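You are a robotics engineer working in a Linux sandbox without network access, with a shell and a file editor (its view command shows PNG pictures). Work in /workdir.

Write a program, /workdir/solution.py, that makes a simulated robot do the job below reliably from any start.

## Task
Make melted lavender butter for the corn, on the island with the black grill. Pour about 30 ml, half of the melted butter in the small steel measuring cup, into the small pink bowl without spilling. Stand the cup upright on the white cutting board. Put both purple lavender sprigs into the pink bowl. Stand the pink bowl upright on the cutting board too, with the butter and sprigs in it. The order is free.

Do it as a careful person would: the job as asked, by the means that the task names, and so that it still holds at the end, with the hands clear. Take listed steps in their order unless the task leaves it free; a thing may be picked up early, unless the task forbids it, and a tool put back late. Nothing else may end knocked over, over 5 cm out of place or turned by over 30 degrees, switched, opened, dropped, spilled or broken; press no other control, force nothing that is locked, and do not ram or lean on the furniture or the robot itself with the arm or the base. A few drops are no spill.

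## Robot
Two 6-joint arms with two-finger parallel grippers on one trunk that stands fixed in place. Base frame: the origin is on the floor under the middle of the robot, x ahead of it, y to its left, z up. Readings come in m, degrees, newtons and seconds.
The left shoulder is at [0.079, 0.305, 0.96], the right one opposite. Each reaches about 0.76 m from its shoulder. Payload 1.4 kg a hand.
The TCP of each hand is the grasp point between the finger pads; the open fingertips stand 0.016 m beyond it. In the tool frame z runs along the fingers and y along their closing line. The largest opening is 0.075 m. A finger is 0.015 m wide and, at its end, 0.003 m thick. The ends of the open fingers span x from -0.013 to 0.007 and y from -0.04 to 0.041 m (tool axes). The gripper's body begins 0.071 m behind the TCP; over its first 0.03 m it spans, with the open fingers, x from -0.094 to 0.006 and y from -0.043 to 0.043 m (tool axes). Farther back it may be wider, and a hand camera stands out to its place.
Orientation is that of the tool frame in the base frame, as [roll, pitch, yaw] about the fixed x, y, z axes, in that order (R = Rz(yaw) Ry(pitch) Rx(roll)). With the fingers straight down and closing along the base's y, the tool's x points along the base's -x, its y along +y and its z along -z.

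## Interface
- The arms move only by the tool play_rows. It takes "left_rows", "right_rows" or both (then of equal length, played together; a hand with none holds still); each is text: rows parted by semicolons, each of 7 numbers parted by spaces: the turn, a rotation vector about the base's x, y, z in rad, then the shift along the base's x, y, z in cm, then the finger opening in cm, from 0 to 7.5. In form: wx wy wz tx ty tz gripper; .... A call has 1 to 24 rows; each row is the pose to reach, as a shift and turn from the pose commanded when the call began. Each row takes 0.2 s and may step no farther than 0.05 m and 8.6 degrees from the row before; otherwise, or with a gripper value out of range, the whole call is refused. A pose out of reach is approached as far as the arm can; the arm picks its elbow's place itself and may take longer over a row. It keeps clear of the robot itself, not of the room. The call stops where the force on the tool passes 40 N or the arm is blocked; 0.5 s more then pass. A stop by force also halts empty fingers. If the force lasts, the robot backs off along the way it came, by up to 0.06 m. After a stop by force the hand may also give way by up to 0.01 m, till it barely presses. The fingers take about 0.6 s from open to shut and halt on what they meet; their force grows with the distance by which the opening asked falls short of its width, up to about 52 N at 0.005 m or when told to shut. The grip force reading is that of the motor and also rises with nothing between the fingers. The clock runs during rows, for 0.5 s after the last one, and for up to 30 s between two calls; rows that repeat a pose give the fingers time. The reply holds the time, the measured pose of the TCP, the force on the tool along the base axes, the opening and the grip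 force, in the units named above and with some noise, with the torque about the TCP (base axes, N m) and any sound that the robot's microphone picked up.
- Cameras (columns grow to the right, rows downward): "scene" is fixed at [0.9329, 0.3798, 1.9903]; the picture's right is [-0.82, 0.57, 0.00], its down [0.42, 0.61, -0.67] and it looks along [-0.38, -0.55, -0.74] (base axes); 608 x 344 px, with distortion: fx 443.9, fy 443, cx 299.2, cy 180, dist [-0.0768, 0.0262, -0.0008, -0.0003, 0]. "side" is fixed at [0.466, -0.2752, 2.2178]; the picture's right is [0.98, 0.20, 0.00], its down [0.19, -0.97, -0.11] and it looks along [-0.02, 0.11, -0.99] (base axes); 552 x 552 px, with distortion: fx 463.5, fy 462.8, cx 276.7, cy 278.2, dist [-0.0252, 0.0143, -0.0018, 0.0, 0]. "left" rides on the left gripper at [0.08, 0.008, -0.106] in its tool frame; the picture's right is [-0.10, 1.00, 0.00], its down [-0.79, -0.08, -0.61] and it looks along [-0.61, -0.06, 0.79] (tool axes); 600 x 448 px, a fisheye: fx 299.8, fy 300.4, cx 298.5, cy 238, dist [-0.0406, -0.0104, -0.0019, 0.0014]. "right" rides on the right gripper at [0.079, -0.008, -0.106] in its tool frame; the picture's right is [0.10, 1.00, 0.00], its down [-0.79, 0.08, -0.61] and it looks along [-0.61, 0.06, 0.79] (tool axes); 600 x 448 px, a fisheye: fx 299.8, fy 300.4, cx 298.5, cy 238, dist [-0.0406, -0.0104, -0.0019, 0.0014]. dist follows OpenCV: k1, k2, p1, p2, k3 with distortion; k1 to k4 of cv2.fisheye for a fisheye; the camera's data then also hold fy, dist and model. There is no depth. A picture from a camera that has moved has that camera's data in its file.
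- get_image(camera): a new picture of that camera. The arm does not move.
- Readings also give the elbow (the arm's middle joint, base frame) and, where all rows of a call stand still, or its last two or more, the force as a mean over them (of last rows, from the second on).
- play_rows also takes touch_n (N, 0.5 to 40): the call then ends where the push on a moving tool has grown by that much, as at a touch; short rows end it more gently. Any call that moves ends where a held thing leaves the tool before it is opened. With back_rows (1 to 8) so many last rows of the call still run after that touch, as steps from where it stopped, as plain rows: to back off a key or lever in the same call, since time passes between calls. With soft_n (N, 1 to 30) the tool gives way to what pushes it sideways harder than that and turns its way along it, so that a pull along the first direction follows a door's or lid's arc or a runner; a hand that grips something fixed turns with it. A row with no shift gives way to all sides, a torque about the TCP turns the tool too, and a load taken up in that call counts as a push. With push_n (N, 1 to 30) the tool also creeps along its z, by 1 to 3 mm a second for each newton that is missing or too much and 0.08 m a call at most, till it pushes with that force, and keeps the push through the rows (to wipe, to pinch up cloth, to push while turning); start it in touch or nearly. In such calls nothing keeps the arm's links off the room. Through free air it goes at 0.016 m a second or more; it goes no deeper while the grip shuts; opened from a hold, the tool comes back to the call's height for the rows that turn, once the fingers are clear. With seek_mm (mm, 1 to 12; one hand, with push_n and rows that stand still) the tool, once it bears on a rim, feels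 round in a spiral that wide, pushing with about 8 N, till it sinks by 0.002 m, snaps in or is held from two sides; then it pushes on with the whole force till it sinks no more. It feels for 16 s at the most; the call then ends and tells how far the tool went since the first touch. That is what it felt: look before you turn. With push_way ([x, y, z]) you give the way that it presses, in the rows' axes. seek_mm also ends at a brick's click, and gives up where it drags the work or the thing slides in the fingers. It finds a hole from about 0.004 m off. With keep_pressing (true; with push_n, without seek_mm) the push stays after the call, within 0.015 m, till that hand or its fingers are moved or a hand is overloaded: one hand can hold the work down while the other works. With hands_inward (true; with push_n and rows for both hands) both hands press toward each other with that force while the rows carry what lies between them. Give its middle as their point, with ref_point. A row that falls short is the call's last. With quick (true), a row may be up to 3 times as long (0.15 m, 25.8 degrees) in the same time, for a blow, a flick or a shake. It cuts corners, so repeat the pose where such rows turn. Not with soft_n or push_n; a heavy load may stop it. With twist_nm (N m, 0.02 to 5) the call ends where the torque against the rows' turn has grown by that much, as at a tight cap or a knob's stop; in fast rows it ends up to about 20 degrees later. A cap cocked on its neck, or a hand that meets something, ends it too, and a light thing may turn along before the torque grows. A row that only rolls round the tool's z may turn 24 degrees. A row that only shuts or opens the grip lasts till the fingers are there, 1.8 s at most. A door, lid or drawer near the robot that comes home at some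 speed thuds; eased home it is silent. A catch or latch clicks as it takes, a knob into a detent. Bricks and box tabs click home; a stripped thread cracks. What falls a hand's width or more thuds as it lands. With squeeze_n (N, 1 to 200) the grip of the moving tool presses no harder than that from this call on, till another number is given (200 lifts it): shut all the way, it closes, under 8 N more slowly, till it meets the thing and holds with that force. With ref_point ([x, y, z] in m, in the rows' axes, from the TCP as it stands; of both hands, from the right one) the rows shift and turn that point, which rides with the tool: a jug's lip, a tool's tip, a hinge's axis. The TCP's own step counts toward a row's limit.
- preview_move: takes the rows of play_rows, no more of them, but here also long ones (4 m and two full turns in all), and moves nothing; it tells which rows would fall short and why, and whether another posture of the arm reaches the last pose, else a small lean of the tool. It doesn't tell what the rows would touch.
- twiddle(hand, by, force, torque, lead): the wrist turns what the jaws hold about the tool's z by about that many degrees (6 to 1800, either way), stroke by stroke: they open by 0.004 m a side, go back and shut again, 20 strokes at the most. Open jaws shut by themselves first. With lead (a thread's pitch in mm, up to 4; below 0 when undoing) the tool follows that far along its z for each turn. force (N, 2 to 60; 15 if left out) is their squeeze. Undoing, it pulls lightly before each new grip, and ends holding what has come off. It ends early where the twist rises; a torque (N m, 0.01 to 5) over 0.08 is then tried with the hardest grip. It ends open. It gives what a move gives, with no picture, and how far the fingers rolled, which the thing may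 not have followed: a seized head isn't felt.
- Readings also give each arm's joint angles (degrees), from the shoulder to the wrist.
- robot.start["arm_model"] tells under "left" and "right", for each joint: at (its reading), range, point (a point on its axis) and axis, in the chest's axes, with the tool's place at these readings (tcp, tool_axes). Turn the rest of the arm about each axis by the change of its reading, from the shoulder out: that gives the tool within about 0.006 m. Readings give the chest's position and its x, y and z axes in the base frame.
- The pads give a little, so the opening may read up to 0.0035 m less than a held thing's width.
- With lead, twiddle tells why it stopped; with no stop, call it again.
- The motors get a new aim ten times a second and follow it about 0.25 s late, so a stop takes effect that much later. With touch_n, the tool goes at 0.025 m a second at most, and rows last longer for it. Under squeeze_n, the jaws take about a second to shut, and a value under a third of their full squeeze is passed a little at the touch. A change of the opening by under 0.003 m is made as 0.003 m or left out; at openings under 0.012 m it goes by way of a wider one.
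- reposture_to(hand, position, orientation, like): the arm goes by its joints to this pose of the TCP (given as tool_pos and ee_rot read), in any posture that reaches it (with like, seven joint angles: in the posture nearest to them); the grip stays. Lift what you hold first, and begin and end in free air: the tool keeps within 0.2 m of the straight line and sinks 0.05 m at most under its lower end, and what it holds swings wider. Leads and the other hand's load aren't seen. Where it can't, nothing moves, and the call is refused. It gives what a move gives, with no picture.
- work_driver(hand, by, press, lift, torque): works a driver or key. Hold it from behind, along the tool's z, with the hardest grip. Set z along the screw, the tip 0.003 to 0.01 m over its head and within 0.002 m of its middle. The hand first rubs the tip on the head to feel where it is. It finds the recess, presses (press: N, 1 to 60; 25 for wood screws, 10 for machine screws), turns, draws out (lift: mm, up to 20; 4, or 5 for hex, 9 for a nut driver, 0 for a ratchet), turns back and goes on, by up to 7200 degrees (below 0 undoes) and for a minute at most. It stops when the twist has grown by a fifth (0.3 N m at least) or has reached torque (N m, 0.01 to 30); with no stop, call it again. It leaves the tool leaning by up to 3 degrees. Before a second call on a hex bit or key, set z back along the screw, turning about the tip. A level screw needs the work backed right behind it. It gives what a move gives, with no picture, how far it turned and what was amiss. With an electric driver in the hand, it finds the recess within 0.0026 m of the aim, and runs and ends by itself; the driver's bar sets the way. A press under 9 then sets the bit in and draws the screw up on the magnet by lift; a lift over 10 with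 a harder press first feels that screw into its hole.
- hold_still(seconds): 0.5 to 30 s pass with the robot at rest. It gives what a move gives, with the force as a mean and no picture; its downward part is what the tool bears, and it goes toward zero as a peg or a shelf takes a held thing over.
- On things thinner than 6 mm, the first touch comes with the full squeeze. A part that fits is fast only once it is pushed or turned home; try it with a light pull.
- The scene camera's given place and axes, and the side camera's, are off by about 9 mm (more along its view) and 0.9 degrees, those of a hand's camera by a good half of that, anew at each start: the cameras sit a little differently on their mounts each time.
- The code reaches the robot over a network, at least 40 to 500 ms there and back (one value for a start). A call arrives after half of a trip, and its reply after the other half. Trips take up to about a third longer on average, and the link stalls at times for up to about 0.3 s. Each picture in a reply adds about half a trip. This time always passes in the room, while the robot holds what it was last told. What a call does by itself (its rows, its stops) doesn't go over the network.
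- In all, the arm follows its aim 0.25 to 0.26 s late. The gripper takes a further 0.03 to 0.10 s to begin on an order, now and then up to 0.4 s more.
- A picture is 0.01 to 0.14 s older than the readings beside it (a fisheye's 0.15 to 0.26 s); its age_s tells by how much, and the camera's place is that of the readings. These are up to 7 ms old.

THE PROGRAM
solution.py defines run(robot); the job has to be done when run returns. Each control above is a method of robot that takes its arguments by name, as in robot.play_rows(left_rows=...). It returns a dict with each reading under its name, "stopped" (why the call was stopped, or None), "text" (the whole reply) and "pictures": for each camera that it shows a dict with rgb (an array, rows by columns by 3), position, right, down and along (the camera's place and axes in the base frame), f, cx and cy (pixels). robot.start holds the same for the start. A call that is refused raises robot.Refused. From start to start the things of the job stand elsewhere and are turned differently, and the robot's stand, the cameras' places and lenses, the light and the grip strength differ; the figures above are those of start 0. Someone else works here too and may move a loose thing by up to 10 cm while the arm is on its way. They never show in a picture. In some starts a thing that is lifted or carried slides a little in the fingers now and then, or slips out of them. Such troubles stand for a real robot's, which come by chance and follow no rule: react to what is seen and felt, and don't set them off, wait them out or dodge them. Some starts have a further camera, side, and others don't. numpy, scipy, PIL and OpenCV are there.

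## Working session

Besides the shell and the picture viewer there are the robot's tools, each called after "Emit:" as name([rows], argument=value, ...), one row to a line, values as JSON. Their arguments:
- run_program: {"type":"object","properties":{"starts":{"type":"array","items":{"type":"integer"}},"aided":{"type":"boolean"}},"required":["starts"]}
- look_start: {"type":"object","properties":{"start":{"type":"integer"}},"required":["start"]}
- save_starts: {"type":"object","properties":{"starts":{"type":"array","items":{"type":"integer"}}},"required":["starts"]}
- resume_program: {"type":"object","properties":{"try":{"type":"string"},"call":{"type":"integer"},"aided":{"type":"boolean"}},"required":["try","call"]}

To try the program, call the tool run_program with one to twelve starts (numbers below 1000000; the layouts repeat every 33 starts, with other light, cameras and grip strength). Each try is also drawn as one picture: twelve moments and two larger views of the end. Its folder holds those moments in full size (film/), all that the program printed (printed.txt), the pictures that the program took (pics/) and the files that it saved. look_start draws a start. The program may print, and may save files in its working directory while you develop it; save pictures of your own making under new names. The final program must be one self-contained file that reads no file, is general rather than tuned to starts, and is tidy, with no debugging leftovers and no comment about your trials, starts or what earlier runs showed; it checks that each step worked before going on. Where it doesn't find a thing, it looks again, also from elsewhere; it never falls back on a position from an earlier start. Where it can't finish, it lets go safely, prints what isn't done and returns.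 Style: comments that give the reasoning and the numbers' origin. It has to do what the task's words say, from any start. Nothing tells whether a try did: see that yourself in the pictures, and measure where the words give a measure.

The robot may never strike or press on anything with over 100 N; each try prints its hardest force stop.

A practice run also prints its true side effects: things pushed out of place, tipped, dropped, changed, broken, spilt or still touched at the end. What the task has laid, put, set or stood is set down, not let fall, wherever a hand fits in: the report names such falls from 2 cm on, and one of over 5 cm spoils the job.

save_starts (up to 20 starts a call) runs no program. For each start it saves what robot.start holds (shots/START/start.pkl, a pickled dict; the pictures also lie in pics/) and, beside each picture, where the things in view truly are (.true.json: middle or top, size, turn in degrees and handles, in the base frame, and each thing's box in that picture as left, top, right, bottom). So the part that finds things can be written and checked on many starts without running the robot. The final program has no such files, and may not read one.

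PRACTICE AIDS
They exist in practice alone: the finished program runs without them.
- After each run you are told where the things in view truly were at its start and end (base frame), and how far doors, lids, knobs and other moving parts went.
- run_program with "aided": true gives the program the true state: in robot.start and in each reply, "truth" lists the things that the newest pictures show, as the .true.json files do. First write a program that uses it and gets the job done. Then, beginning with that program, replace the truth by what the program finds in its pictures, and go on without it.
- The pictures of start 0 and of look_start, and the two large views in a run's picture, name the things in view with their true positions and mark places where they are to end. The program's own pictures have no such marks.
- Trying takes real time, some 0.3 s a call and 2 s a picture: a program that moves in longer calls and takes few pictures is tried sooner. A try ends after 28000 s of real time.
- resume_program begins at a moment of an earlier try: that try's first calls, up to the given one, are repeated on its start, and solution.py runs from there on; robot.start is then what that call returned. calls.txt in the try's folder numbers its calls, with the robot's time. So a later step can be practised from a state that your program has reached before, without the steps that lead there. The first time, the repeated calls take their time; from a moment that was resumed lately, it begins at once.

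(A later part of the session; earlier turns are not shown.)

```bash
cd /workdir; ls; wc -l src/*.py solution.py; cat src/p6_job.py
```

```text
dev
pics
runs
shots
solution.py
src
start0
   216 src/p1_geometry.py
    89 src/p2_world.py
   236 src/p3_arm.py
   158 src/p4a_view.py
   345 src/p4b_find.py
   137 src/p4c_eye.py
   250 src/p5_plans.py
   792 src/p6_job.py
  2237 solution.py
  4460 total


# ---------------------------------------------------------------------------------------------
# Keeping track of where things are.
# ---------------------------------------------------------------------------------------------
MOVED = 0.012       # looks from different postures agree to about 4 mm; more than this is a move


def first_glance(robot, world):
    """Rough places (to 3 cm) from the fixed cameras, which say where the hand has to look."""
    pictures = robot.start["pictures"]
    for _ in range(3):
        views, bowl = [], None
        for name in ("side", "scene"):
            if name in pictures:
                view = View(pictures[name])
                if (found := bowl_from_afar(view)) is not None:
                    views.append(view)
                    bowl = found
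        if views:
            # The island lies across the robot's front, and the grill stands square on it.
            near, far = (0.7, bowl[1], 0), (0.3, 0.5)
            world.board = find_board(views, near, far, np.arange(-90, 90, 5), 0.01)
            world.grill = find_grill(views, near, far, np.arange(-30, 31, 10), 0.01, (0.02, 0.11))
        if world.board is not None and world.grill is not None:
            world.at["bowl"] = shift(*bowl[:2], TOP)
            for view in views:
                if (cup := CUP_RIM.search(view, np.r_[bowl[:2], TOP], 0.5, 0)) is not None:
                    world.at["cup"] = shift(*cup)
            return
        pictures = {name: robot.get_image(camera=name)["pictures"][name]
                    for name in ("side", "scene") if name in pictures}
    raise Trouble("the fixed cameras do not show bowl, board and grill")


def bowl_from_afar(view):
    # The island may end anywhere, so its colour is taken piece by piece, and then by the bowl.
    for y in (0, -0.45, 0.45):
        balance([view], cells((0.6, y), 0.25, 0.01, TOP))
        if (bowl := BOWL_RIM.search(view, np.array([0.55, y, TOP]), 0.4, 0)) is not None:
            balance([view], cells(bowl, (0.12, 0.35), 0.01, TOP))
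            if BOWL_RIM.find(view, bowl, 0.05, 0.02, 0.3) is not None:
                return bowl
    return None


def surround(place, radius, height):
    """Points round a place, at a height above the worktop, for a view to take in."""
    return ring(radius, 0, 8) + [*place[:2], TOP + height]


class Scout:
    """Looks for things with the hand's camera and keeps the world up to date."""

    def __init__(self, eye):
        self.eye, self.arm, self.world = eye, eye.arm, eye.arm.world
        self.cup_sightings = []     # views of the cup as it stands now, and its foot in each
        self.handle_known = False

    def tour(self, wanted, distances, count=1, anew=False):
        """Views of some points from so many postures: the nearest one first, unless anew."""
        candidates = self.eye.viewpoints(wanted, distances)
        if anew:
            candidates = candidates[:4]
        views = []
        for q in spread_out(candidates, self.arm.q, min(count, len(candidates))):
            self.arm.go(q)
            views.append(self.eye.look())
        return views

    def survey(self):
        """Calibrates the camera on the arm, and then finds everything precisely."""
        world = self.world
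        for radius in (0.2, 0.25, 0.3):
            if "cup" in world.at:
                break
            bowl = world.at["bowl"][:3, 3]
            for view in self.tour(surround(bowl, radius, 0), (0.3, 0.55), 2):
                if (cup := CUP_RIM.find(view, bowl, 0.5, 0.03, 0.25)) is not None:
                    world.at["cup"] = shift(*cup[:2], TOP)
        if "cup" not in world.at:
            raise Trouble("the cup was not found")
        for _ in range(4):
            views = self.tour(np.r_[surround(world.at["bowl"][:2, 3], 0.09, BOWL_HEIGHT),
                                    surround(world.at["cup"][:2, 3], 0.06, CUP_HEIGHT)],
                              (0.22, 0.42), 7)
            if len(views) > 3 and self.calibrate(views):
                break
        else:
            raise Trouble("the hand's views do not agree with each other")
        # The arm will work all along the board's near side: see what stands at its two ends.
        corners = apply(board_pose(world.board), np.c_[
            np.transpose(grid((-1, 1), (-1, 1))) * BOARD_HALF, np.zeros(4)])
        for _ in range(3):
            for corner in corners[np.argsort(corners[:, 0])[:2]]:
                views += self.tour(np.r_[surround(corner, 0.13, 0), surround(corner, 0.1, 0.12)],
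                                   (0.3, 0.55), 2)
            self.find_fixtures(views)
            if len(world.posts) == 2:
                break
        world.unsure = False
        for view in views:
            self.spot(CUP, view, passing=True)
            self.spot(BOWL, view, passing=True)
        self.note_sprigs(self.loose_sprigs(views, world.at["bowl"][:3, 3], 0.35))

    def calibrate(self, views):
        """Tells whether the views could be made to agree; they can't if a thing was moved."""
        eye, world = self.eye, self.world
        middle = (world.at["bowl"] + world.at["cup"])[:2, 3] / 2
        eye.white = balance(views, cells(middle, (0.14, 0.25), 0.01, TOP))
        expected = views[0].project(apply(inverse(eye.mount), fingertips(OPEN)))
        tips, board = find_fingertips(views, expected), None
        # At first the camera is up to 6 degrees and 3 cm off, so the rims are looked for loosely.
        for slack, needed in ((0.032, 0.15), (0.008, 0.35)):
            sightings = [(view, vessel.rim, foot) for vessel in (BOWL, CUP) for view in views
                         if (foot := vessel.rim.find(view, world.at[vessel.name][:3, 3], 0.15,
                                                     slack, needed)) is not None]
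            sightings = [(view, rim, apply(inverse(view.pose), [foot + [0, 0, rim.height]])[0])
                         for view, rim, foot in sightings]
            if len(sightings) < len(views):
                return False
            if slack < 0.01:
                board = find_board(views, world.board, 0.1, np.arange(-7, 8), 0.004)
            agree = eye.calibrate(views, tips, sightings, board) < 1
        for vessel in (BOWL, CUP):
            places = [on_level(view, apply(view.pose, [middle])[0], TOP + rim.height)[:2]
                      for view, rim, middle in sightings if rim is vessel.rim]
            if len(places) < 3:
                agree = False
            elif np.percentile(length(places - np.median(places, 0)), 85) < MOVED:
                world.at[vessel.name] = shift(*np.median(places, 0), TOP)
            else:
                world.at[vessel.name], agree = shift(*places[-1], TOP), False
        debug('calib', agree, self.arm.offsets, eye.seat, tips is not None, len(sightings))
        return agree

    def find_fixtures(self, views):
        world = self.world
        self.find_board_again(views)
        world.edge = find_edge(views, world.at["bowl"][:2, 3])
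        grill = find_grill(views, world.grill, 0.13, np.arange(-14, 15, 2), 0.004, (0,))
        world.grill = world.grill if grill is None else grill
        # The grill hides things behind it, and corn is as yellow as the mug.
        points = cells(world.board, 0.45, 0.008, TOP)
        points = points[inside_grill(points, world.grill) < -0.1]
        world.posts = [post for look in (JAR, MUG)
                       if (post := find_post(views, points, look)) is not None]

    def find_board_again(self, views):
        world = self.world
        board = find_board(views, world.board, 0.12, np.arange(-8, 9), 0.004)
        world.board = world.board if board is None else board

    def spot(self, vessel, view, within=0.13, passing=False):
        """Notes where a view shows a vessel; gives the place of its foot as measured, or None.

        A view in passing is not chosen for measuring, and only counts if it shows a clear move.
        """
        world, rim = self.world, vessel.rim
        if vessel.name not in world.at:
            return None
        last, top = world.at[vessel.name], np.array([0, 0, rim.height])
        # A cup in the hand hides much of the bowl's rim.
        needed = 0.35 if self.arm.load is None else 0.25
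        foot = rim.find(view, last[:3, 3], within, 0.004, needed)
        if foot is None and not passing:
            foot = rim.find(view, last[:3, 3], within, 0.012, needed)
        if foot is None:
            return None
        # What it stands on tells the rim's height to 4 mm, as the arm sags; its size in the
        # picture, which is good to 0.6 pixels, tells that better from close by.
        ray = view.pose[:3, 3] - foot - top
        steep, spread = ray[2] / length(ray), 0.6 * length(ray)**2 / (rim.radius * view.focal[0])
        level = np.average([foot[2], world.footing(foot)], weights=[0.004**2, (spread * steep)**2])
        place, yaw = on_level(view, foot + top, level + rim.height) - top, heading(last[:2, 0])
        # The flatter the view, the less well it tells the place.
        moved = length((place - last[:3, 3])[:2]) * max(steep, 0.1) > MOVED
        if vessel is CUP:
            if moved:
                self.cup_sightings, self.handle_known = [], False
            self.cup_sightings.append((view, foot))
            handle, clear = find_handle(self.cup_sightings)
            # After a dozen views, more of them would not make it any clearer.
            if clear or len(self.cup_sightings) > 12:
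                yaw, self.handle_known = handle, True
        place = place if moved or not passing else last[:3, 3]
        world.at[vessel.name] = shift(*place) @ turn("z", yaw)
        return foot

    def search(self, where, radius, height):
        """Views of where a thing is thought to be: from close by, then wider and from elsewhere."""
        yield from self.tour(surround(where()[:2, 3], radius + 0.02, height), (0.18, 0.3))
        for more in (0.02, 0.08, 0.12, 0.12, 0.18, 0.18):
            yield from self.tour(surround(where()[:2, 3], radius + more, height),
                                 (0.2 + more, 0.32 + 1.3 * more), anew=True)

    def locate(self, vessel):
        """Looks till it has seen the vessel, and knows which way the cup's handle points."""
        for view in self.search(lambda: self.world.at[vessel.name], 0.09, vessel.rim.height):
            self.spot(BOWL if vessel is CUP else CUP, view, passing=True)
            if self.spot(vessel, view, 0.2) is not None and (vessel is BOWL or self.handle_known):
                return
        raise Trouble(f"the {vessel.name} was not found")

    def loose_sprigs(self, views, near, within):
        """Rating and pose of the sprigs that lie outside the bowl, the clearest first."""
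        world, found = self.world, []
        for view in views:
            for rating, pose in find_sprigs(view, near, within):
                middle, camera = pose[:3, 3], view.pose[:3, 3]
                # The glossy grill mirrors them.
                if (inside_grill(middle, world.grill) < 0
                        and not BOWL_RIM.lets_see(middle, camera, world.at["bowl"][:3, 3])):
                    pose[:3, 3] = on_level(view, middle, world.footing(middle) + 0.004)
                    found.append((rating, pose))
        return distinct(found)

    def note_sprigs(self, found):
        self.world.sprigs = [pose for _, pose in found[:2]]

    def spot_sprigs(self, view, within):
        """Notes where a view shows the loose sprigs; tells whether the first was among them."""
        sprigs, marks = self.world.sprigs, SPRIG_BALLS[:, :3]
        found = [pose for _, pose in self.loose_sprigs([view], sprigs[0][:3, 3], within)]
        pairs = sorted((length(apply(new, marks) - apply(old, marks)).mean(), i, j)
                       for i, old in enumerate(sprigs) for j, new in enumerate(found))
        matched = {}
        for _, i, j in pairs:
            if i not in matched and j not in matched.values():
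                matched[i], sprigs[i] = j, found[j]
        return 0 in matched

    def sweep(self, count, needed=0.0):
        """Looks everywhere till it has seen so many loose sprigs; tells whether it has."""
        world, found = self.world, []
        # The arm works in a strip along the island's edge, so that is where sprigs can lie.
        for x, y in zip(*grid((0.1, 0.28), (0.25, 0.05, -0.15))):
            place = np.array([world.edge + x, world.board[1] + y])
            views = self.tour(surround(place, 0.12, 0), (0.25, 0.42), 2)
            found = distinct(found + [sprig for sprig in self.loose_sprigs(views, place, 0.3)
                                      if sprig[0] > needed])
            if len(found) >= count:
                break
        self.note_sprigs(found)
        return len(found) >= count

    def locate_sprig(self):
        """Looks for the first loose sprig, and failing that for any; tells whether it saw one."""
        if self.world.sprigs:
            for view in self.search(lambda: self.world.sprigs[0], 0.06, 0):
                self.spot(BOWL, view, passing=True)
                if self.spot_sprigs(view, 0.2):
                    return True
        return self.sweep(1)

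    def into_bowl(self, count):
        """Up to so many views down into the bowl, with the place of its foot in each."""
        bowl = self.world.at["bowl"][:3, 3]
        candidates = self.eye.viewpoints(surround(bowl, 0.09, BOWL_HEIGHT), (0.14, 0.26))
        cameras = (tool_pose(self.arm.side, candidates) @ self.eye.mount)[:, None, :3, 3]
        floor = BOWL_RIM.lets_see(bowl + ring(0.04, 0.01, 12), cameras, bowl).mean(1)
        candidates = candidates[floor >= min(floor.max(initial=0), 0.9)]
        for q in spread_out(candidates, self.arm.q, min(count, len(candidates))):
            self.arm.go(q)
            view = self.eye.look()
            if (foot := self.spot(BOWL, view)) is not None:
                yield view, foot


# ---------------------------------------------------------------------------------------------
# Measuring the pour.
# ---------------------------------------------------------------------------------------------
WANTED = 30.0           # ml
TRICKLE = 1.0           # ml that still run out after the last look, while the cup tips back
# Tilt of the cup, and the ml that have run out by then: from its shape and the 60 ml in it.
OUTFLOW = np.array([(46.7, 0), (50, 8.2), (54, 17), (58, 24.7), (62, 31.4), (66, 37.3),
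                    (70, 42.5), (80, 52.8), (93, 60)])


def butter_in_bowl(view, foot):
    """The ml in the bowl; None if the view does not tell."""
    radius = pool_radius(view, foot)
    return None if radius is None else np.interp(radius, POOL[:, 0], POOL[:, 2])
< truncated lines 303-502 >
...s(self.arm, vessel, load, keep_free)[0].max(initial=-1)

    def stand_on_board(self, keep_free=None):
        arm, vessel = self.arm, self.held[0]
        worth, places = board_places(arm, vessel, arm.load, keep_free)
        if worth.max(initial=-1) < -0.02:
            raise Trouble(f"there is no place on the board for the {vessel.name}")
        # Of the good places, take one that needs little carrying and turning.
        now = arm.pose @ arm.load.pose
        way = length((places - now)[:, :2, 3]) + 0.002 * angle_between(places, now)
        best = np.argmax(worth - 0.004 * way)
        debug('place', vessel.name, worth[best], places[best][:2, 3], inside_board(places[best][:3, 3], self.world.board))
        self.stand(places[best])
        self.scout.locate(vessel)

    def bowl_grasp(self):
        def dislike(around):
            # A sprig that lies against the wall would come between it and the inner finger.
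            return sum(0.006 * (np.abs(wrap(2 * (around - yaw))) < 50) for yaw in self.laid)

        return best_grasp(self.arm, BOWL, lambda load, _: self.place_worth(BOWL, load), dislike)

    def bowl_spots(self):
        """Where on the board the bowl will be best stood, so that the cup can leave it room."""
        if self.on_board(BOWL):
            return None
        cup = self.world.at.pop("cup")
        try:
            worth, places = board_places(self.arm, BOWL, BOWL.load(self.bowl_grasp()))
            return np.unique(places[worth > worth.max(initial=-1) - 0.004, :2, 3].round(3), axis=0)
        except Trouble:
            return None
        finally:
            self.world.at["cup"] = cup

    def move_bowl(self):
        self.take(BOWL, self.bowl_grasp)
        self.stand_on_board()

    def move_cup(self):
        spots = self.bowl_spots()
        self.take(CUP, lambda: best_grasp(self.arm, CUP,
                                          lambda load, _: self.place_worth(CUP, load, spots),
                                          np.zeros_like))
        self.stand_on_board(spots)

    # -- pouring -----------------------------------------------------------------------------
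    def pour(self):
        spots = self.bowl_spots()

        def worth_of(load, needed):
            worth = best_pour(self.eye, load)[0]
            return worth if worth < needed else min(worth, self.place_worth(CUP, load, spots))

        self.take(CUP, lambda: best_grasp(self.arm, CUP, worth_of, np.zeros_like))
        # Above the bowl's rim, the cup is safe wherever someone may have put the bowl.
        self.arm.rise(BOWL_HEIGHT + 0.015 - CARRY, CREEP)
        self.meter(*self.aim_cup())
        self.stand_on_board(spots)
        # From above the pool's edge is less sharp, so this only catches a pour that fell short.
        for view, foot in self.scout.into_bowl(2):
            if (pool := butter_in_bowl(view, foot)) is not None:
                debug('poured', self.poured, pool)
                self.poured = self.poured if pool > 0.7 * WANTED else pool
                break
        if self.poured < 0.8 * WANTED:
            raise Trouble("too little butter is in the bowl")

    def aim_cup(self):
        """Brings the lip over the bowl as it stands now; gives the pour's spout and heading."""
        arm = self.arm
        for _ in range(4):
            bowl = self.world.at["bowl"]
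            worth, spout, towards = best_pour(self.eye, arm.load)
            debug('pour', worth, spout, towards)
            if worth < -0.015:
                raise Trouble("the cup cannot be tipped over the bowl as it is held")
            # If the cup hides the rim, it looks again tipped a little further and from higher up.
            aims = (shift(z=np.array([0, 0, 0.03, 0.06]))
                    @ pouring_pose(bowl, spout, towards, TILTS[0] + np.array([0, 9, 0, 0])))
            for aim in aims[arm.room(arm.solve(aims @ inverse(arm.load.pose)), load=arm.load) > 0]:
                self.carry(aim)
                if self.scout.spot(BOWL, self.eye.look()) is not None:
                    break
            else:
                self.lost.add(BOWL)
                raise Trouble("the bowl is not under the cup")
            debug('aim', (self.world.at["bowl"] - bowl)[:3, 3])
            if length((self.world.at["bowl"] - bowl)[:2, 3]) < MOVED:
                return spout, towards
        raise Trouble("the bowl does not stay in its place")

    def watch_pool(self, bowl):
        """The ml in the bowl, if they can be seen; it has to be still at that pose."""
        for _ in range(2):
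            view = self.eye.look()
            foot = self.scout.spot(BOWL, view)
            if foot is not None and length(foot[:2] - bowl[:2, 3]) < 2 * MOVED:
                return butter_in_bowl(view, foot)
        self.lost.add(BOWL)
        raise Trouble("the bowl is no longer under the cup")

    def meter(self, spout, towards):
        """Tips the cup step by step till as much has run out as should."""
        arm, bowl = self.arm, self.world.at["bowl"]
        gauge, tilt, full = Gauge(self.poured), TILTS[0], 0

        def tip(to, pace):
            nonlocal tilt
            cups = pouring_pose(bowl, spout, towards, np.linspace(tilt, to, 12))
            path = arm.solve(cups @ inverse(arm.load.pose))
            tilt = to
            arm.follow(path + np.linspace(1, 0, 12)[:, None] * (arm.q - path[0]), pace)

        try:
            to = OUTFLOW[0, 0] - 5
            # Whatever the tilt says, two looks that show more than enough end the pour.
            while self.poured < WANTED - TRICKLE - 0.7 and full < 2 and to <= TILTS[-1]:
                tip(to, (0.005, 1.5))
                arm.wait(2)     # the butter runs on for about so long
                if (pool := self.watch_pool(bowl)) is not None:
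                    gauge.note(tilt, pool)
                    full += pool > WANTED + 1
                self.poured, to = gauge.poured(tilt), gauge.next_tilt(tilt)
                debug('meter', round(tilt, 1), round(float(np.degrees(np.arccos((arm.pose @ arm.load.pose)[2, 2]))), 1), 'pool', pool, 'poured', self.poured, 'e', np.average(gauge.errors, weights=gauge.belief), (self.world.at['bowl'] - bowl)[:3, 3], arm.width)
        finally:
            self.poured = max(gauge.poured(tilt), WANTED * (full > 1))
            if arm.width > EMPTY:
                tip(TILTS[0], (0.01, 3.5))
        # Let the last drop fall while the lip is still over the bowl.
        arm.wait(2)

    # -- sprigs ------------------------------------------------------------------------------
    def sprig_plan(self):
        """Puts first a sprig that can be taken; gives the grasp, and the pull if it is a rake."""
        sprigs = self.world.sprigs
        for _ in sprigs:
            if (plan := best_sprig_grasp(self.eye, sprigs[0], sprigs[1:])) is not None:
                return plan[1], None
            sprigs.reverse()
        return best_rake(self.eye, sprigs[0])

    def come_over_sprig(self):
        """Brings the fingers over a sprig as it lies now; gives the plan, or None if there is none."""
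        arm, world, scout = self.arm, self.world, self.scout
        for count in range(TRIES):
            if not world.sprigs and not scout.locate_sprig():
                return None
            grasp, pull = self.sprig_plan()
            planned = world.sprigs[0]
            hover = arm.solve(over_sprig(arm, planned @ grasp))
            arm.opening = SPRIG_OPENING if pull is None else 0
            arm.go(hover)
            view = self.eye.look()
            scout.spot(BOWL, view, passing=True)
            if not scout.spot_sprigs(view, 0.13):
                debug('not seen from hover')
                if not scout.locate_sprig():
                    return None
                arm.go(hover)
            sprig = world.sprigs[0]
            room = sprig_room(self.eye, sprig, grasp, arm.opening)[0]
            debug('hover sprig', (inverse(planned) @ sprig)[:3, 3], angle_between(planned, sprig), room, 'along skew pitch lean', np.r_[1000 * apply(grasp, [(0, 0, 0.016)])[0, 0], wrap(2 * heading(grasp[:2, 1]) - 180) / 2, -np.degrees(np.arcsin(grasp[2, :2]))].round(), pull)
            if length((sprig - planned)[:2, 3]) > 2 * MOVED or room <= 0:
                continue
            # From low down the fingers hide some or all of it, so that look only counts for a move.
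            arm.slide(over_sprig(arm, sprig @ grasp, 0.35), 0.01, 1, STEADY)
            seen = scout.spot_sprigs(self.eye.look(), 0.13)
            debug('low look sprig', world.sprigs[0] is not sprig, (inverse(sprig) @ world.sprigs[0])[:3, 3], angle_between(sprig, world.sprigs[0]))
            if (seen or count > 0) and length((world.sprigs[0] - sprig)[:2, 3]) < MOVED:
                world.sprigs[0] = sprig
                return grasp, pull
            arm.rise(0.05)
        raise Trouble("the sprig does not stay in its place")

    def move_sprig(self):
        arm, world = self.arm, self.world
        if (plan := self.come_over_sprig()) is None:
            # One that slipped out of the fingers may have fallen into the bowl.
            if not self.bowl_shows(len(self.laid) + 1):
                raise Trouble("no loose sprig was found")
            self.laid.append(0)
            return
        (grasp, pull), sprig = plan, world.sprigs[0]
        tool = sprig @ grasp
        arm.slide(shift(z=0.018) @ tool, 0.0015)
        if not arm.press(tool[2, 3] - 0.012):
            raise Trouble("the fingers do not meet the worktop")
        debug('pressed', (inverse(sprig) @ arm.pose @ inverse(grasp))[:3, 3])
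        if pull is not None:
            steps = np.outer(sprig[:3, :3] @ pull, np.linspace(0, 1, 15)[1:])
            arm.play(np.eye(4), shift(*steps), push_n=3, push_way=[0, 0, -1])
            debug('raked', (inverse(sprig) @ arm.pose @ inverse(grasp))[:3, 3])
            arm.rise(SPRIG_HOVER)
            world.sprigs[0] = sprig @ shift(*pull)
            self.scout.locate_sprig()
            debug('now at', (inverse(sprig) @ world.sprigs[0])[:3, 3], angle_between(sprig, world.sprigs[0]))
            return
        # A leaning hand rests on one fingertip, which lifts as it closes: so press in between.
        arm.grip(0.013)
        arm.press(tool[2, 3] - 0.012)
        # Under 8 N the fingers shut slowly, and do not ride up over the thin stem. Once they
        # are on it, they take it firmly.
        arm.grip(0, 6)
        debug('width', arm.width)
        arm.grip(0, 15)
        debug('tight', arm.width)
        arm.load = held_sprig(grasp)
        arm.check_load()
        arm.rise(SPRIG_HOVER)
        self.lay_sprig()
        self.check_sprigs()

    def lay_sprig(self):
        arm, world = self.arm, self.world
        for _ in range(TRIES):
            bowl = world.at["bowl"]
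            room, tool = best_release(arm, arm.load.pose, self.laid, arm.pose)
            if room < 0:
                raise Trouble("the hand does not get into the bowl")
            # It is carried just over the rim, so that it would not fall far if it slipped.
            over = tool @ arm.load.pose
            over[2, 3] = bowl[2, 3] + BOWL_HEIGHT + 0.013
            try:
                way = arm.way_with_load(over)
            except Trouble:
                # A big turn may only be possible joint by joint.
                way = arm.way_to(arm.solve(over @ inverse(arm.load.pose)))
            arm.follow(way)
            debug('over', (arm.pose @ arm.load.pose)[2, 3] - TOP)
            if self.scout.spot(BOWL, self.eye.look()) is None:
                self.lost.add(BOWL)
                raise Trouble("the bowl is not under the sprig")
            debug('hover bowl', (world.at["bowl"] - bowl)[:3, 3])
            if self.stays(BOWL, bowl):
                break
        else:
            raise Trouble("the bowl does not stay in its place")
        debug('release', room, arm.width)
        tool = world.at["bowl"] @ inverse(bowl) @ tool
        arm.slide(shift(z=0.025) @ tool, 0.003, 2)
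        arm.slide(tool, tries=2)
        self.laid.append(heading((arm.pose @ arm.load.pose)[:2, 0]))
        world.sprigs.pop(0)
        self.release()
        arm.rise(0.06)

    # -- checking and recovering -------------------------------------------------------------
    def bowl_shows(self, count):
        return any(sprigs_in_bowl(*sighting) >= count for sighting in self.scout.into_bowl(3))

    def check_sprigs(self):
        # One sprig may hide the other, so it counts as missing only if it is clearly seen outside.
        count = len(self.laid)
        if count and not self.bowl_shows(count) and self.scout.sweep(3 - count, 0.42):
            self.laid.pop()
            raise Trouble("a sprig lies outside the bowl")

    def inspect(self):
        """Looks at everything once more; what is amiss then counts as not done."""
        world, scout = self.world, self.scout
        middle = (world.at["bowl"] + world.at["cup"])[:2, 3] / 2
        scout.find_board_again(scout.tour(surround(middle, 0.2, 0), (0.3, 0.55), 2))
        scout.locate(CUP)
        scout.locate(BOWL)
        self.check_sprigs()
        debug('inspect', world.board, {k: (v[:3, 3], inside_board(v[:3, 3], world.board).round(3)) for k, v in world.at.items()})

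    def attempt(self, action, *arguments):
        """Does one thing of a recovery, whose other things have to follow in any case."""
        try:
            action(*arguments)
        except self.troubles as trouble:
            print(f"While recovering: {trouble}.")
            debug('TROUBLE in recovery', trouble)

    def recover(self):
        """Stands down what the hand still holds, takes the hand up, and looks what has moved."""
        arm = self.arm
        lost, self.lost = self.lost, set()
        if self.held is not None:
            vessel, origin = self.held
            lost.add(vessel)
            # A vessel goes back if it has only just been lifted, or is to be taken again:
            # at its old place the hand is known to get at it.
            back = (length((arm.pose @ arm.load.pose - origin)[:2, 3]) < 0.03
                    or vessel is CUP and self.pour in self.left_to_do())
            ways = (lambda: self.stand(origin), self.stand_on_board)
            for way in ways if back else ways[::-1]:
                if self.held is not None and arm.width > EMPTY:
                    self.attempt(way)
        if arm.load is not None and arm.width > EMPTY:
            self.attempt(arm.press, TOP)
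        self.attempt(self.release)
        self.attempt(arm.rise, max(TOP + 0.13 - arm.pose[2, 3], 0.02))
        for vessel in lost:
            self.attempt(self.scout.locate, vessel)


def run(robot):
    job = Job(robot)
    try:
        job.prepare()
    except job.troubles as trouble:
        print(f"Cannot begin: {trouble}.")
    else:
        job.work()
    for name in job.left_to_do().values():
        print(f"Not done: {name}.")
```

```bash
cd /workdir; sed -n 298,505p src/p6_job.py
```

```text
    @staticmethod
    def likelihood(misses):
        """Student's t, which allows for a wrong reading now and then."""
        return (1 + misses**2 / 4)**-2.5

    def amounts(self, tilt):
        return np.maximum(np.interp(tilt + self.errors, *OUTFLOW.T), self.before)

    def note(self, tilt, pool):
        # Since the last look the cup may have crept in the fingers, or even slid.
        self.belief = gaussian_filter1d(self.belief, 1) + 0.002 * self.belief.mean()
        spread = 1 + 0.05 * self.amounts(tilt)
        self.belief *= self.likelihood((self.amounts(tilt) - pool) / spread) / spread

    def poured(self, tilt):
        return np.average(self.amounts(tilt), weights=self.belief)

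    def next_tilt(self, tilt):
        """Up to 2.5 degrees on, which let out some 5 ml."""
        tilts = tilt + np.linspace(0.6, 2.5, 20)
        return np.interp(WANTED - TRICKLE, [self.poured(more) for more in tilts], tilts)


# ---------------------------------------------------------------------------------------------
# The job.
# ---------------------------------------------------------------------------------------------
TRIES = 5


class Job:
    def __init__(self, robot):
        self.robot, self.world = robot, World()
        self.troubles = (Trouble, robot.Refused)
        self.poured = 0.0
        self.laid = []      # the headings of the sprigs in the bowl
        self.held = None    # the vessel in the hand, and where it stood
        self.lost = set()   # vessels that are not where they were thought to be

    def prepare(self):
        robot, world = self.robot, self.world
        first_glance(robot, world)
        names = ("left", "right") if world.board[1] > 0 else ("right", "left")
        self.arm, idle = (Arm(robot, name, world) for name in names)
        # The robot keeps its hands a quarter of a metre apart, so a near idle arm swings aside.
        if length(idle.pose[:2, 3] - world.at["bowl"][:2, 3]) < 0.55:
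            idle.follow(np.linspace(idle.q, np.r_[-85, idle.q[1:]], 20))
        self.eye = Eye(robot, self.arm)
        self.scout = Scout(self.eye)
        self.scout.survey()
        debug('world', world.board, world.grill, world.posts, {k: (v[:3, 3], heading(v[:2, 0])) for k, v in world.at.items()}, [(v[:3, 3], heading(v[:2, 0])) for v in world.sprigs])

    def on_board(self, vessel):
        pose = self.world.at.get(vessel.name)
        return pose is not None and inside_board(pose[:3, 3], self.world.board) > vessel.foot

    def left_to_do(self):
        """The steps that are not done yet, with their names, in the order that suits them."""
        ready = not self.world.unsure
        steps = ((self.pour, "pour the butter", self.poured > 0.8 * WANTED),
                 (self.move_cup, "stand the cup on the board", ready and self.on_board(CUP)),
                 (self.move_sprig, "put the sprigs into the bowl", len(self.laid) > 1),
                 (self.move_bowl, "stand the bowl on the board", ready and self.on_board(BOWL)))
        return {step: name for step, name, done in steps if not done}

    def work(self):
        failures, inspected = Counter(), False
        for _ in range(6 * TRIES):
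            names = self.left_to_do()
            steps = [step for step in names if failures[step] < TRIES]
            if inspected and not steps:
                return
            # The pour comes first, since sprigs would hide the pool. Any other step that failed
            # twice waits for the rest, which may clear its way.
            step = min(steps, key=lambda s: failures[s] // 2 * (s != self.pour),
                       default=self.inspect)
            inspected = not steps
            debug('STEP', step.__name__)
            try:
                step()
            except self.troubles as trouble:
                print(f"Could not {names.get(step, 'check the result')} yet: {trouble}.")
                debug('TROUBLE', trouble)
                failures[step] += 1
                self.recover()

    # -- vessels -----------------------------------------------------------------------------
    def stays(self, vessel, pose):
        now = self.world.at[vessel.name]
        return length((now - pose)[:2, 3]) < MOVED and angle_between(now, pose) < 15

    def approach(self, vessel, grasp, trust):
        """Brings the tool to a high and then a low pose over a grasp, and looks at each.

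        Tells whether the vessel stayed in its place. With trust, the low look need not show it:
        the other vessel may hide it.
        """
        arm, world, scout = self.arm, self.world, self.scout
        # The fingertips are just over the rim at 35 mm above the grasp.
        high, low = vessel.above(grasp, vessel.hover), vessel.above(grasp, 0.035)
        planned = world.at[vessel.name]
        arm.go(arm.solve(planned @ high))
        view = self.eye.look()
        scout.spot(BOWL if vessel is CUP else CUP, view, passing=True)
        if scout.spot(vessel, view) is None:
            debug('not seen from hover')
            scout.locate(vessel)
            arm.go(arm.solve(planned @ high))
        debug('hover', vessel.name, (world.at[vessel.name] - planned)[:3, 3], angle_between(world.at[vessel.name], planned))
        if not self.stays(vessel, planned):
            return False
        planned = world.at[vessel.name]
        arm.slide(planned @ low, 0.003, 3, STEADY)
        view = self.eye.look()
        seen = (scout.spot(vessel, view, passing=True) is not None
                or vessel.rim.is_at(view, planned[:3, 3]))
        debug('low look', vessel.name, seen, (world.at[vessel.name] - planned)[:3, 3], angle_between(world.at[vessel.name], planned))
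        if (seen or trust) and self.stays(vessel, planned):
            return True
        arm.rise(0.03)
        return False

    def come_over(self, vessel, choose):
        """Brings the open fingers over a vessel as it stands now; gives the chosen grasp."""
        for count in range(TRIES):
            if vessel is CUP and not self.scout.handle_known:
                self.scout.locate(CUP)
            grasp = choose()
            self.arm.opening = STRADDLE
            if self.approach(vessel, grasp, count > 1) and grasp_room(self.arm, vessel, grasp) > 0:
                debug('grasp', heading(grasp[:2, 3]), grasp_room(self.arm, vessel, grasp))
                return grasp
        raise Trouble(f"the {vessel.name} does not stay in its place")

    def take(self, vessel, choose):
        arm, world = self.arm, self.world
        grasp = self.come_over(vessel, choose)
        pose = world.at[vessel.name]
        arm.slide(pose @ vessel.above(grasp, 0.03))
        arm.slide(pose @ grasp, tries=2)
        debug('at grasp', (inverse(pose @ grasp) @ arm.pose)[:3, 3])
        if length((arm.pose - pose @ grasp)[:3, 3]) > 0.008:
            raise Trouble(f"the fingers do not get down on the {vessel.name}'s wall")
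        arm.grip(0)
        debug('width', arm.width)
        if not EMPTY < arm.width < 0.011:
            raise Trouble(f"the fingers did not close on the {vessel.name}'s wall")
        self.held, arm.load = (vessel, world.at.pop(vessel.name)), vessel.load(grasp)
        arm.slide(shift(z=CARRY) @ pose @ inverse(arm.load.pose), 0.004, 5)
        debug('lifted', (inverse(pose) @ arm.pose @ arm.load.pose)[:3, 2:].T.ravel(), arm.width)
        # A good hold reads 4.5 mm or more; the fingers' very ends give way, and then read less.
        if arm.width < 0.0036:
            raise Trouble(f"the {vessel.name} has slid in the fingers")

    def carry(self, goal):
        arm = self.arm
        arm.follow(arm.way_with_load(goal), STEADY)
        arm.slide(goal @ inverse(arm.load.pose), 0.004)

    def stand(self, place):
        """Stands the held vessel at a place, lets go of it and takes the hand away."""
        arm, vessel = self.arm, self.held[0]
        tool = place @ inverse(arm.load.pose)
        if arm.room(arm.solve(tool), load=arm.load, load_touches=("top",)) < -0.004:
            raise Trouble(f"there is no room to stand the {vessel.name}")
        self.carry(shift(z=CARRY) @ place)
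        arm.slide(shift(z=0.012) @ tool, 0.003, 2)
        if not arm.press(tool[2, 3] - 0.025):
            raise Trouble(f"nothing bears the {vessel.name}")
        debug('stood', (inverse(place) @ arm.pose @ arm.load.pose)[:3, 2:].T.ravel(), arm.width)
        self.release()
        arm.rise(vessel.hover)

    def release(self):
        """Opens the fingers, and notes that a vessel that was in them is now under them."""
        arm = self.arm
        if self.held is not None:
            pose = arm.pose @ arm.load.pose
            self.world.at[self.held[0].name] = (shift(*pose[:2, 3], self.world.footing(pose[:3, 3]))
                                                @ turn("z", heading(pose[:2, 0])))
            if self.held[0] is CUP:
                self.scout.cup_sightings = []
        opening = 0.016 if self.held is None else STRADDLE
        self.held = arm.load = None
        arm.grip(max(opening, arm.opening))

    def place_worth(self, vessel, load, keep_free=None):
        return board_places(self.arm, vessel, load, keep_free)[0].max(initial=-1)

    def stand_on_board(self, keep_free=None):
        arm, vessel = self.arm, self.held[0]
        worth, places = board_places(arm, vessel, arm.load, keep_free)
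        if worth.max(initial=-1) < -0.02:
            raise Trouble(f"there is no place on the board for the {vessel.name}")
        # Of the good places, take one that needs little carrying and turning.
        now = arm.pose @ arm.load.pose
        way = length((places - now)[:, :2, 3]) + 0.002 * angle_between(places, now)
        best = np.argmax(worth - 0.004 * way)
        debug('place', vessel.name, worth[best], places[best][:2, 3], inside_board(places[best][:3, 3], self.world.board))
        self.stand(places[best])
        self.scout.locate(vessel)

    def bowl_grasp(self):
        def dislike(around):
            # A sprig that lies against the wall would come between it and the inner finger.
            return sum(0.006 * (np.abs(wrap(2 * (around - yaw))) < 50) for yaw in self.laid)

        return best_grasp(self.arm, BOWL, lambda load, _: self.place_worth(BOWL, load), dislike)
```

```bash
cd /workdir; cat src/p5_plans.py
```

```text
# ---------------------------------------------------------------------------------------------
# Choosing grasps. Cup and bowl are both wider than the gripper opens, so each is pinched by its
# wall, with one finger inside, above the butter. The pads then bear the weight's torque by
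# pressure, not by friction, and the grasp is free to go round the rim to where the arm reaches.
# A plan's worth is its least room (m), plus a little for what else is wished for.
# ---------------------------------------------------------------------------------------------
STRADDLE = 0.034        # the opening with which the fingers go down on both sides of a wall
SHUT = 0.004            # about what they stand open on it
SPRIG_OPENING = 0.028
SPRIG_HOVER = 0.085     # above the bowl's rim, wherever someone may put the bowl
AMPLE = 0.022           # more room than this makes a plan no better
CARRY = 0.03            # a vessel is lifted by this much before it goes anywhere
TILTS = np.array([25, 48, 60, 70])      # a pour is checked at these tilts of the cup


class Vessel:
    """pinch: radius, height and outward lean of the wall where the TCP takes it.

    hover: how far above that the fingertips are higher than any rim. droop: degrees by which
    the weight tips it in the grip, which no reading shows. foot: the radius that it stands on.
    """

    def __init__(self, name, rim, balls, pinch, hover, droop, foot):
        self.name, self.rim, self.balls, self.pinch = name, rim, balls, pinch
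        self.hover, self.droop, self.foot = hover, droop, foot

    def grasps(self, around, pitch, facing):
        """Poses of the tool that pinch the wall, in the vessel's frame.

        around: where on the rim; pitch: the turn about the closing line, which is free;
        facing: 0 or 180, the side on which the camera is.
        """
        radius, height, lean = self.pinch
        return (turn("z", around) @ shift(radius, 0, height) @ turn("y", lean)
                @ turn("z", facing + 90) @ turn("y", -pitch) @ FINGERS_DOWN)

    def above(self, grasp, height):
        """The pose, in the vessel's frame, from which the fingers come down along the wall."""
        out = grasp[..., :2, 3] / self.pinch[0] * height * np.tan(np.radians(self.pinch[2]))
        return shift(out[..., 0], out[..., 1], height) @ grasp

    def load(self, grasp):
        """The vessel as it hangs in the fingers."""
        hinge = turn("z", heading(grasp[:2, 3])) @ shift(self.pinch[0], 0, self.pinch[1])
        return Load(inverse(grasp) @ hinge @ turn("y", -self.droop) @ inverse(hinge), self.balls)


CUP = Vessel("cup", CUP_RIM, CUP_BALLS, (0.037, CUP_HEIGHT - 0.009, 0), 0.065, 4, 0.039)
BOWL = Vessel("bowl", BOWL_RIM, BOWL_BALLS, (0.0675, BOWL_HEIGHT - 0.014, 15), 0.055, 3, 0.05)


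def grasp_room(arm, vessel, grasps):
    """The room that the arm has on its way down to these grasps and at the lift."""
    poses = [vessel.above(grasps, height) for height in (0, 0.02, vessel.hover)]
    q = arm.solve(arm.world.at[vessel.name] @ np.stack(poses, -3))
    return arm.room(q, STRADDLE, tips_touch=(vessel.name,)).min(-1)


def pouring_pose(bowl, spout, towards, tilt):
    """The cup's pose when it pours over the point spout of its rim, towards a heading.

    The lip stays over the bowl's middle, as low as leaves the foot 15 mm over the bowl's rim.
    """
    over_rim = np.interp(tilt, [0, 25, 45, 60], [0.074, 0.052, 0.034, 0.024])
    return (shift(bowl[0, 3], bowl[1, 3], bowl[2, 3] + BOWL_HEIGHT + over_rim) @ turn("z", towards)
            @ turn("y", tilt) @ shift(-CUP_INSIDE, 0, -CUP_HEIGHT) @ turn("z", -spout))


def best_pour(eye, load):
    """The worth, spout and heading of the best way to pour with the cup so held."""
    arm, bowl = eye.arm, eye.arm.world.at["bowl"]
    pinch = heading(inverse(load.pose)[:2, 3])
    spout, towards = grid(np.arange(-180, 180, 15), np.arange(-180, 180, 15))
    cups = pouring_pose(bowl, spout[:, None], towards[:, None], TILTS)
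    tools = cups @ inverse(load.pose)
    q = arm.solve(tools)
    # The butter must run neither over the fingers nor along the handle.
    some = ((np.abs(wrap(spout - pinch)) >= 95) & (np.abs(spout) >= 75)
            & (arm.reach_left(q).min(1) > 2))
    if not some.any():
        return -1, 0, 0
    spout, towards, cups, tools, q = (a[some] for a in (spout, towards, cups, tools, q))
    room = arm.room(q, SHUT, load, load_touches=("bowl",)).min(1)
    handle = from_wall(apply(cups, CUP_BALLS[-8:, :3]), bowl, BOWL_WALL).min((1, 2)) - 0.007
    # The camera has to see about half of the bowl's rim, and of the pool's edge within it.
    in_sight, pool = eye.sight(SHUT, load), apply(bowl, ring(0.033, 0.011, 24))
    rim_seen = in_sight(tools[:, :3], apply(bowl, ring(BOWL_RADIUS, BOWL_HEIGHT, 24)))
    cameras = (tools[:, 1:3] @ eye.mount)[..., None, :3, 3]
    pool_seen = in_sight(tools[:, 1:3], pool) & BOWL_RIM.lets_see(pool, cameras, bowl[:3, 3])
    seen = np.minimum(rim_seen.mean(2).min(1), pool_seen.mean(2).min(1))
    worth = (np.minimum(np.minimum(room, handle), AMPLE) - 0.05 * np.maximum(0.65 - seen, 0)
             - 0.00002 * (180 - np.abs(wrap(spout - pinch))))
    best = np.argmax(worth)
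    return worth[best], spout[best], towards[best]


def board_places(arm, vessel, load, keep_free=None):
    """Worth and pose of the places on the board at which a vessel so held can be stood.

    keep_free: spots, of which it is to leave at least one to the bowl and the hand on it.
    """
    board = arm.world.board
    across, along, yaw = grid(np.arange(-0.12, 0.121, 0.015), np.arange(-0.21, 0.211, 0.03),
                              np.arange(-180, 180, 15))
    places = board_pose(board) @ shift(across, along) @ turn("z", yaw)
    # Not just the foot is to be on the board, but most of the cup's handle too.
    middle = (vessel.balls[:, :3].min(0) + vessel.balls[:, :3].max(0)) / 2
    inside = np.minimum(inside_board(places[:, :3, 3], board) - vessel.foot,
                        inside_board(apply(places, [middle])[:, 0], board) - 0.022)
    tools = (places @ inverse(load.pose))[:, None]
    q = arm.solve(shift(z=np.array([0, CARRY])) @ tools)
    some = (inside > 0.012) & (arm.reach_left(q).min(1) > 2)
    places, inside, q = places[some], inside[some], q[some]
    room = np.minimum(arm.room(q, SHUT, load, load_touches=("top",)).min(1),
                      arm.room(q[:, 0], STRADDLE))
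    worth = np.minimum(room, AMPLE) - 0.4 * np.maximum(0.04 - inside, 0)
    if keep_free is not None and len(keep_free):
        ends = apply(places, [(0, 0, 0), (HANDLE_END - CUP_OUTSIDE, 0, 0)])[..., None, :2]
        worth -= 0.15 * np.maximum(0.19 - length(ends - keep_free).min(1).max(1), 0)
    return worth, places


def best_grasp(arm, vessel, worth_of, dislike):
    """The grasp on a vessel that leaves most room, both at the grasp and in what follows.

    worth_of(load, needed) rates what follows, and may give up once that is less than needed.
    """
    around, pitch, facing = grid(np.arange(-180, 180, 15), np.arange(0, 51, 10), (0, 180))
    grasps = vessel.grasps(around, pitch, facing)
    room = np.minimum(grasp_room(arm, vessel, grasps), AMPLE)
    # A little chance in the choice keeps a second try from being just like the first.
    bonus = arm.random.uniform(0, 0.001, len(room)) - dislike(around)
    pose, best = arm.world.at.pop(vessel.name), (-1, None)
    for k in np.argsort(-room - bonus):
        if room[k] < 0.003 or room[k] + bonus[k] < best[0] + 0.003:
            break
        worth = min(room[k], worth_of(vessel.load(grasps[k]), best[0] - bonus[k])) + bonus[k]
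        best = max(best, (worth, grasps[k]), key=lambda plan: plan[0])
    arm.world.at[vessel.name] = pose
    if best[0] < -0.02:
        raise Trouble(f"no grasp on the {vessel.name} will do")
    return best[1]


def sprig_grasps(along, skew, pitch, lean, facing):
    """Poses of the tool, in a sprig's frame, whose lowest corner is level with its underside."""
    poses = turn("x", lean) @ turn("z", facing) @ turn("y", -pitch) @ FINGERS_DOWN
    corners = apply(poses, [(-0.008, 0, FINGERTIP), (0.007, 0, FINGERTIP)])
    lowest = np.take_along_axis(corners, corners[..., 2].argmin(-1)[..., None, None], -2)[..., 0, :]
    tip = np.where(np.abs(pitch)[..., None] < 8, corners.mean(-2), lowest)
    return (shift(along) @ turn("z", skew)
            @ shift(-tip[..., 0], -tip[..., 1], -0.004 - lowest[..., 2]) @ poses)


def over_sprig(arm, tools, share=1.0):
    """Poses on the way up from a sprig; far out it leans back, since the arm reaches less high."""
    out = tools[..., :2, 3] - shoulder(arm.side)[:2]
    back = out * (np.clip(length(out) - 0.45, 0, 0.04) / length(out))[..., None]
    return shift(-share * back[..., 0], -share * back[..., 1], share * SPRIG_HOVER) @ tools


def sprig_room(eye, sprig, grasps, opening):
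    """The room on the way down to a sprig, and how much of the sprig is in sight from above."""
    arm = eye.arm
    tools = np.stack([over_sprig(arm, sprig @ grasps, share) for share in (0, 0.35, 1)], -3)
    room = arm.room(arm.solve(tools), opening, tips_touch=("top",)).min(-1)
    seen = eye.sight(opening)(tools[..., 2, :, :], apply(sprig, SPRIG_BALLS[1:, :3]))
    return room, seen.mean(-1)


def held_sprig(grasp):
    """A sprig as it lies in the fingers, which turn it square to themselves as they shut."""
    along = apply(grasp, [(0, 0, FINGERTIP)])[0, 0]
    skew = wrap(2 * heading(grasp[:2, 1]) - 180) / 2
    return Load(inverse(grasp) @ shift(along) @ turn("z", skew) @ shift(-along), SPRIG_BALLS)


def best_sprig_grasp(eye, sprig, others):
    """Worth and pose of the best grasp on a sprig, or None.

    The hand may pitch along the sprig, but hardly lean across it: with one fingertip on the
    worktop, the other would then pass over a stem that is only 6 mm high.
    """
    choices = grid((-0.012, 0, 0.012, 0.024), np.arange(-30, 31, 15), np.arange(-40, 41, 10),
                   (-8, -4, 0, 4, 8), (0, 180))
    # At a steep pitch the fingers' slanting edges lie low, and must not cross the sprig.
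    along, skew, pitch, lean, facing = (a[(choices[1] == 0) | (choices[2] <= 20)] for a in choices)
    grasps = sprig_grasps(along, skew, pitch, lean, facing)
    room, seen = sprig_room(eye, sprig, grasps, SPRIG_OPENING)
    tips = apply(sprig @ grasps, fingertips(SPRIG_OPENING))
    for other in others:
        room = np.minimum(room, from_line(tips, *apply(other, SPRIG_BALLS[[0, -1], :3])).min(1))
    worth = (np.minimum(room, 0.012) + 0.008 * seen - 0.0005 * np.abs(lean) - 0.1 * np.abs(along)
             - 0.0002 * np.abs(skew) - 0.00005 * np.abs(pitch - 10)
             + eye.arm.random.uniform(0, 0.001, len(room)))
    for k in [k for k in np.argsort(-worth) if room[k] > 0.005][:20]:
        if best_release(eye.arm, held_sprig(grasps[k]).pose, [], sprig @ grasps[k])[0] > 0.006:
            return worth[k], grasps[k]
    return None


def best_rake(eye, sprig):
    """Where the shut fingers go down behind a sprig, and the pull that brings it into the open.

    Caught in its middle it comes along; caught nearer to one end it also swings round.
    """
    world, plans = eye.arm.world, []
    pitch, lean, facing = grid(np.arange(-40, 41, 10), np.arange(-40, 41, 5), (0, 180))
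    for along, towards in zip(*grid((0, -0.03, 0.03), (65, 90, 115, -65, -90, -115))):
        pull = np.r_[direction(towards), 0] * (0.04 if along else 0.07)
        # Friction resists its turning as if it all lay 33 mm from the middle.
        swing = np.degrees(along * pull[1] / (along**2 + 0.033**2))
        after = sprig @ shift(*pull) @ shift(along) @ turn("z", swing) @ shift(-along)
        grasps = shift(y=-0.015 * np.sign(towards)) @ sprig_grasps(along, 0, pitch, lean, facing)
        ends = apply(sprig, [(along, -0.015 * np.sign(towards), 0), pull + [along, 0, 0]])
        if (min(ends[:, 0].min() - 0.012, after[0, 3] - 0.028) < world.edge
                or world.distance(apply(after, SPRIG_BALLS[:, :3]), ("top",)).min() < 0.01):
            continue
        room, seen = sprig_room(eye, sprig, grasps, 0)
        room = np.minimum(room, sprig_room(eye, sprig @ shift(*pull), grasps, 0)[0])
        worth = (np.minimum(room, 0.012) + 0.006 * seen - 0.0002 * np.abs(lean)
                 - 0.0001 * np.abs(pitch) + eye.arm.random.uniform(0, 0.001, len(room)))
        best = np.argmax(worth - (room < 0.003))
        if room[best] >= 0.003 and (then := best_sprig_grasp(eye, after, [])) is not None:
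            plans.append((worth[best] + then[0] - 0.0001 * abs(abs(towards) - 90) - 0.1 * abs(along),
                          grasps[best], pull))
    if not plans:
        raise Trouble("the hand does not get at the sprig")
    return max(plans, key=lambda plan: plan[0])[1:]


def best_release(arm, held, others, start):
    """Room and pose of the tool that lay a sprig so held across the bowl, beside the others.

    Other things being equal, it turns little from the pose start.
    """
    bowl = arm.world.at["bowl"]
    yaw, slant, roll = grid(np.arange(-180, 180, 15), np.arange(-30, 31, 15), np.arange(-40, 41, 10))
    # The bowl is half a ball, in which a sprig comes to rest 34 mm from the middle of the rim.
    tools = (bowl @ shift(z=BOWL_HEIGHT) @ turn("z", yaw) @ turn("y", slant)
             @ shift(z=-0.027 + 0.005 * len(others)) @ turn("x", roll) @ inverse(held))
    q = arm.solve(shift(z=np.array([0, 0.02, 0.04])) @ tools[:, None])
    room = np.minimum(arm.room(q, 0.016).min(1), 0.018)
    # Head to tail, the sprigs can be told apart, and leave most of the rim free for the fingers.
    worth = room - sum(0.00003 * np.abs(wrap(yaw - other + 180)) for other in others)
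    best = np.argmax(worth - 0.00003 * np.abs(roll) - 0.00015 * np.abs(slant)
                     - 0.00002 * angle_between(tools, start))
    return room[best], tools[best]
```

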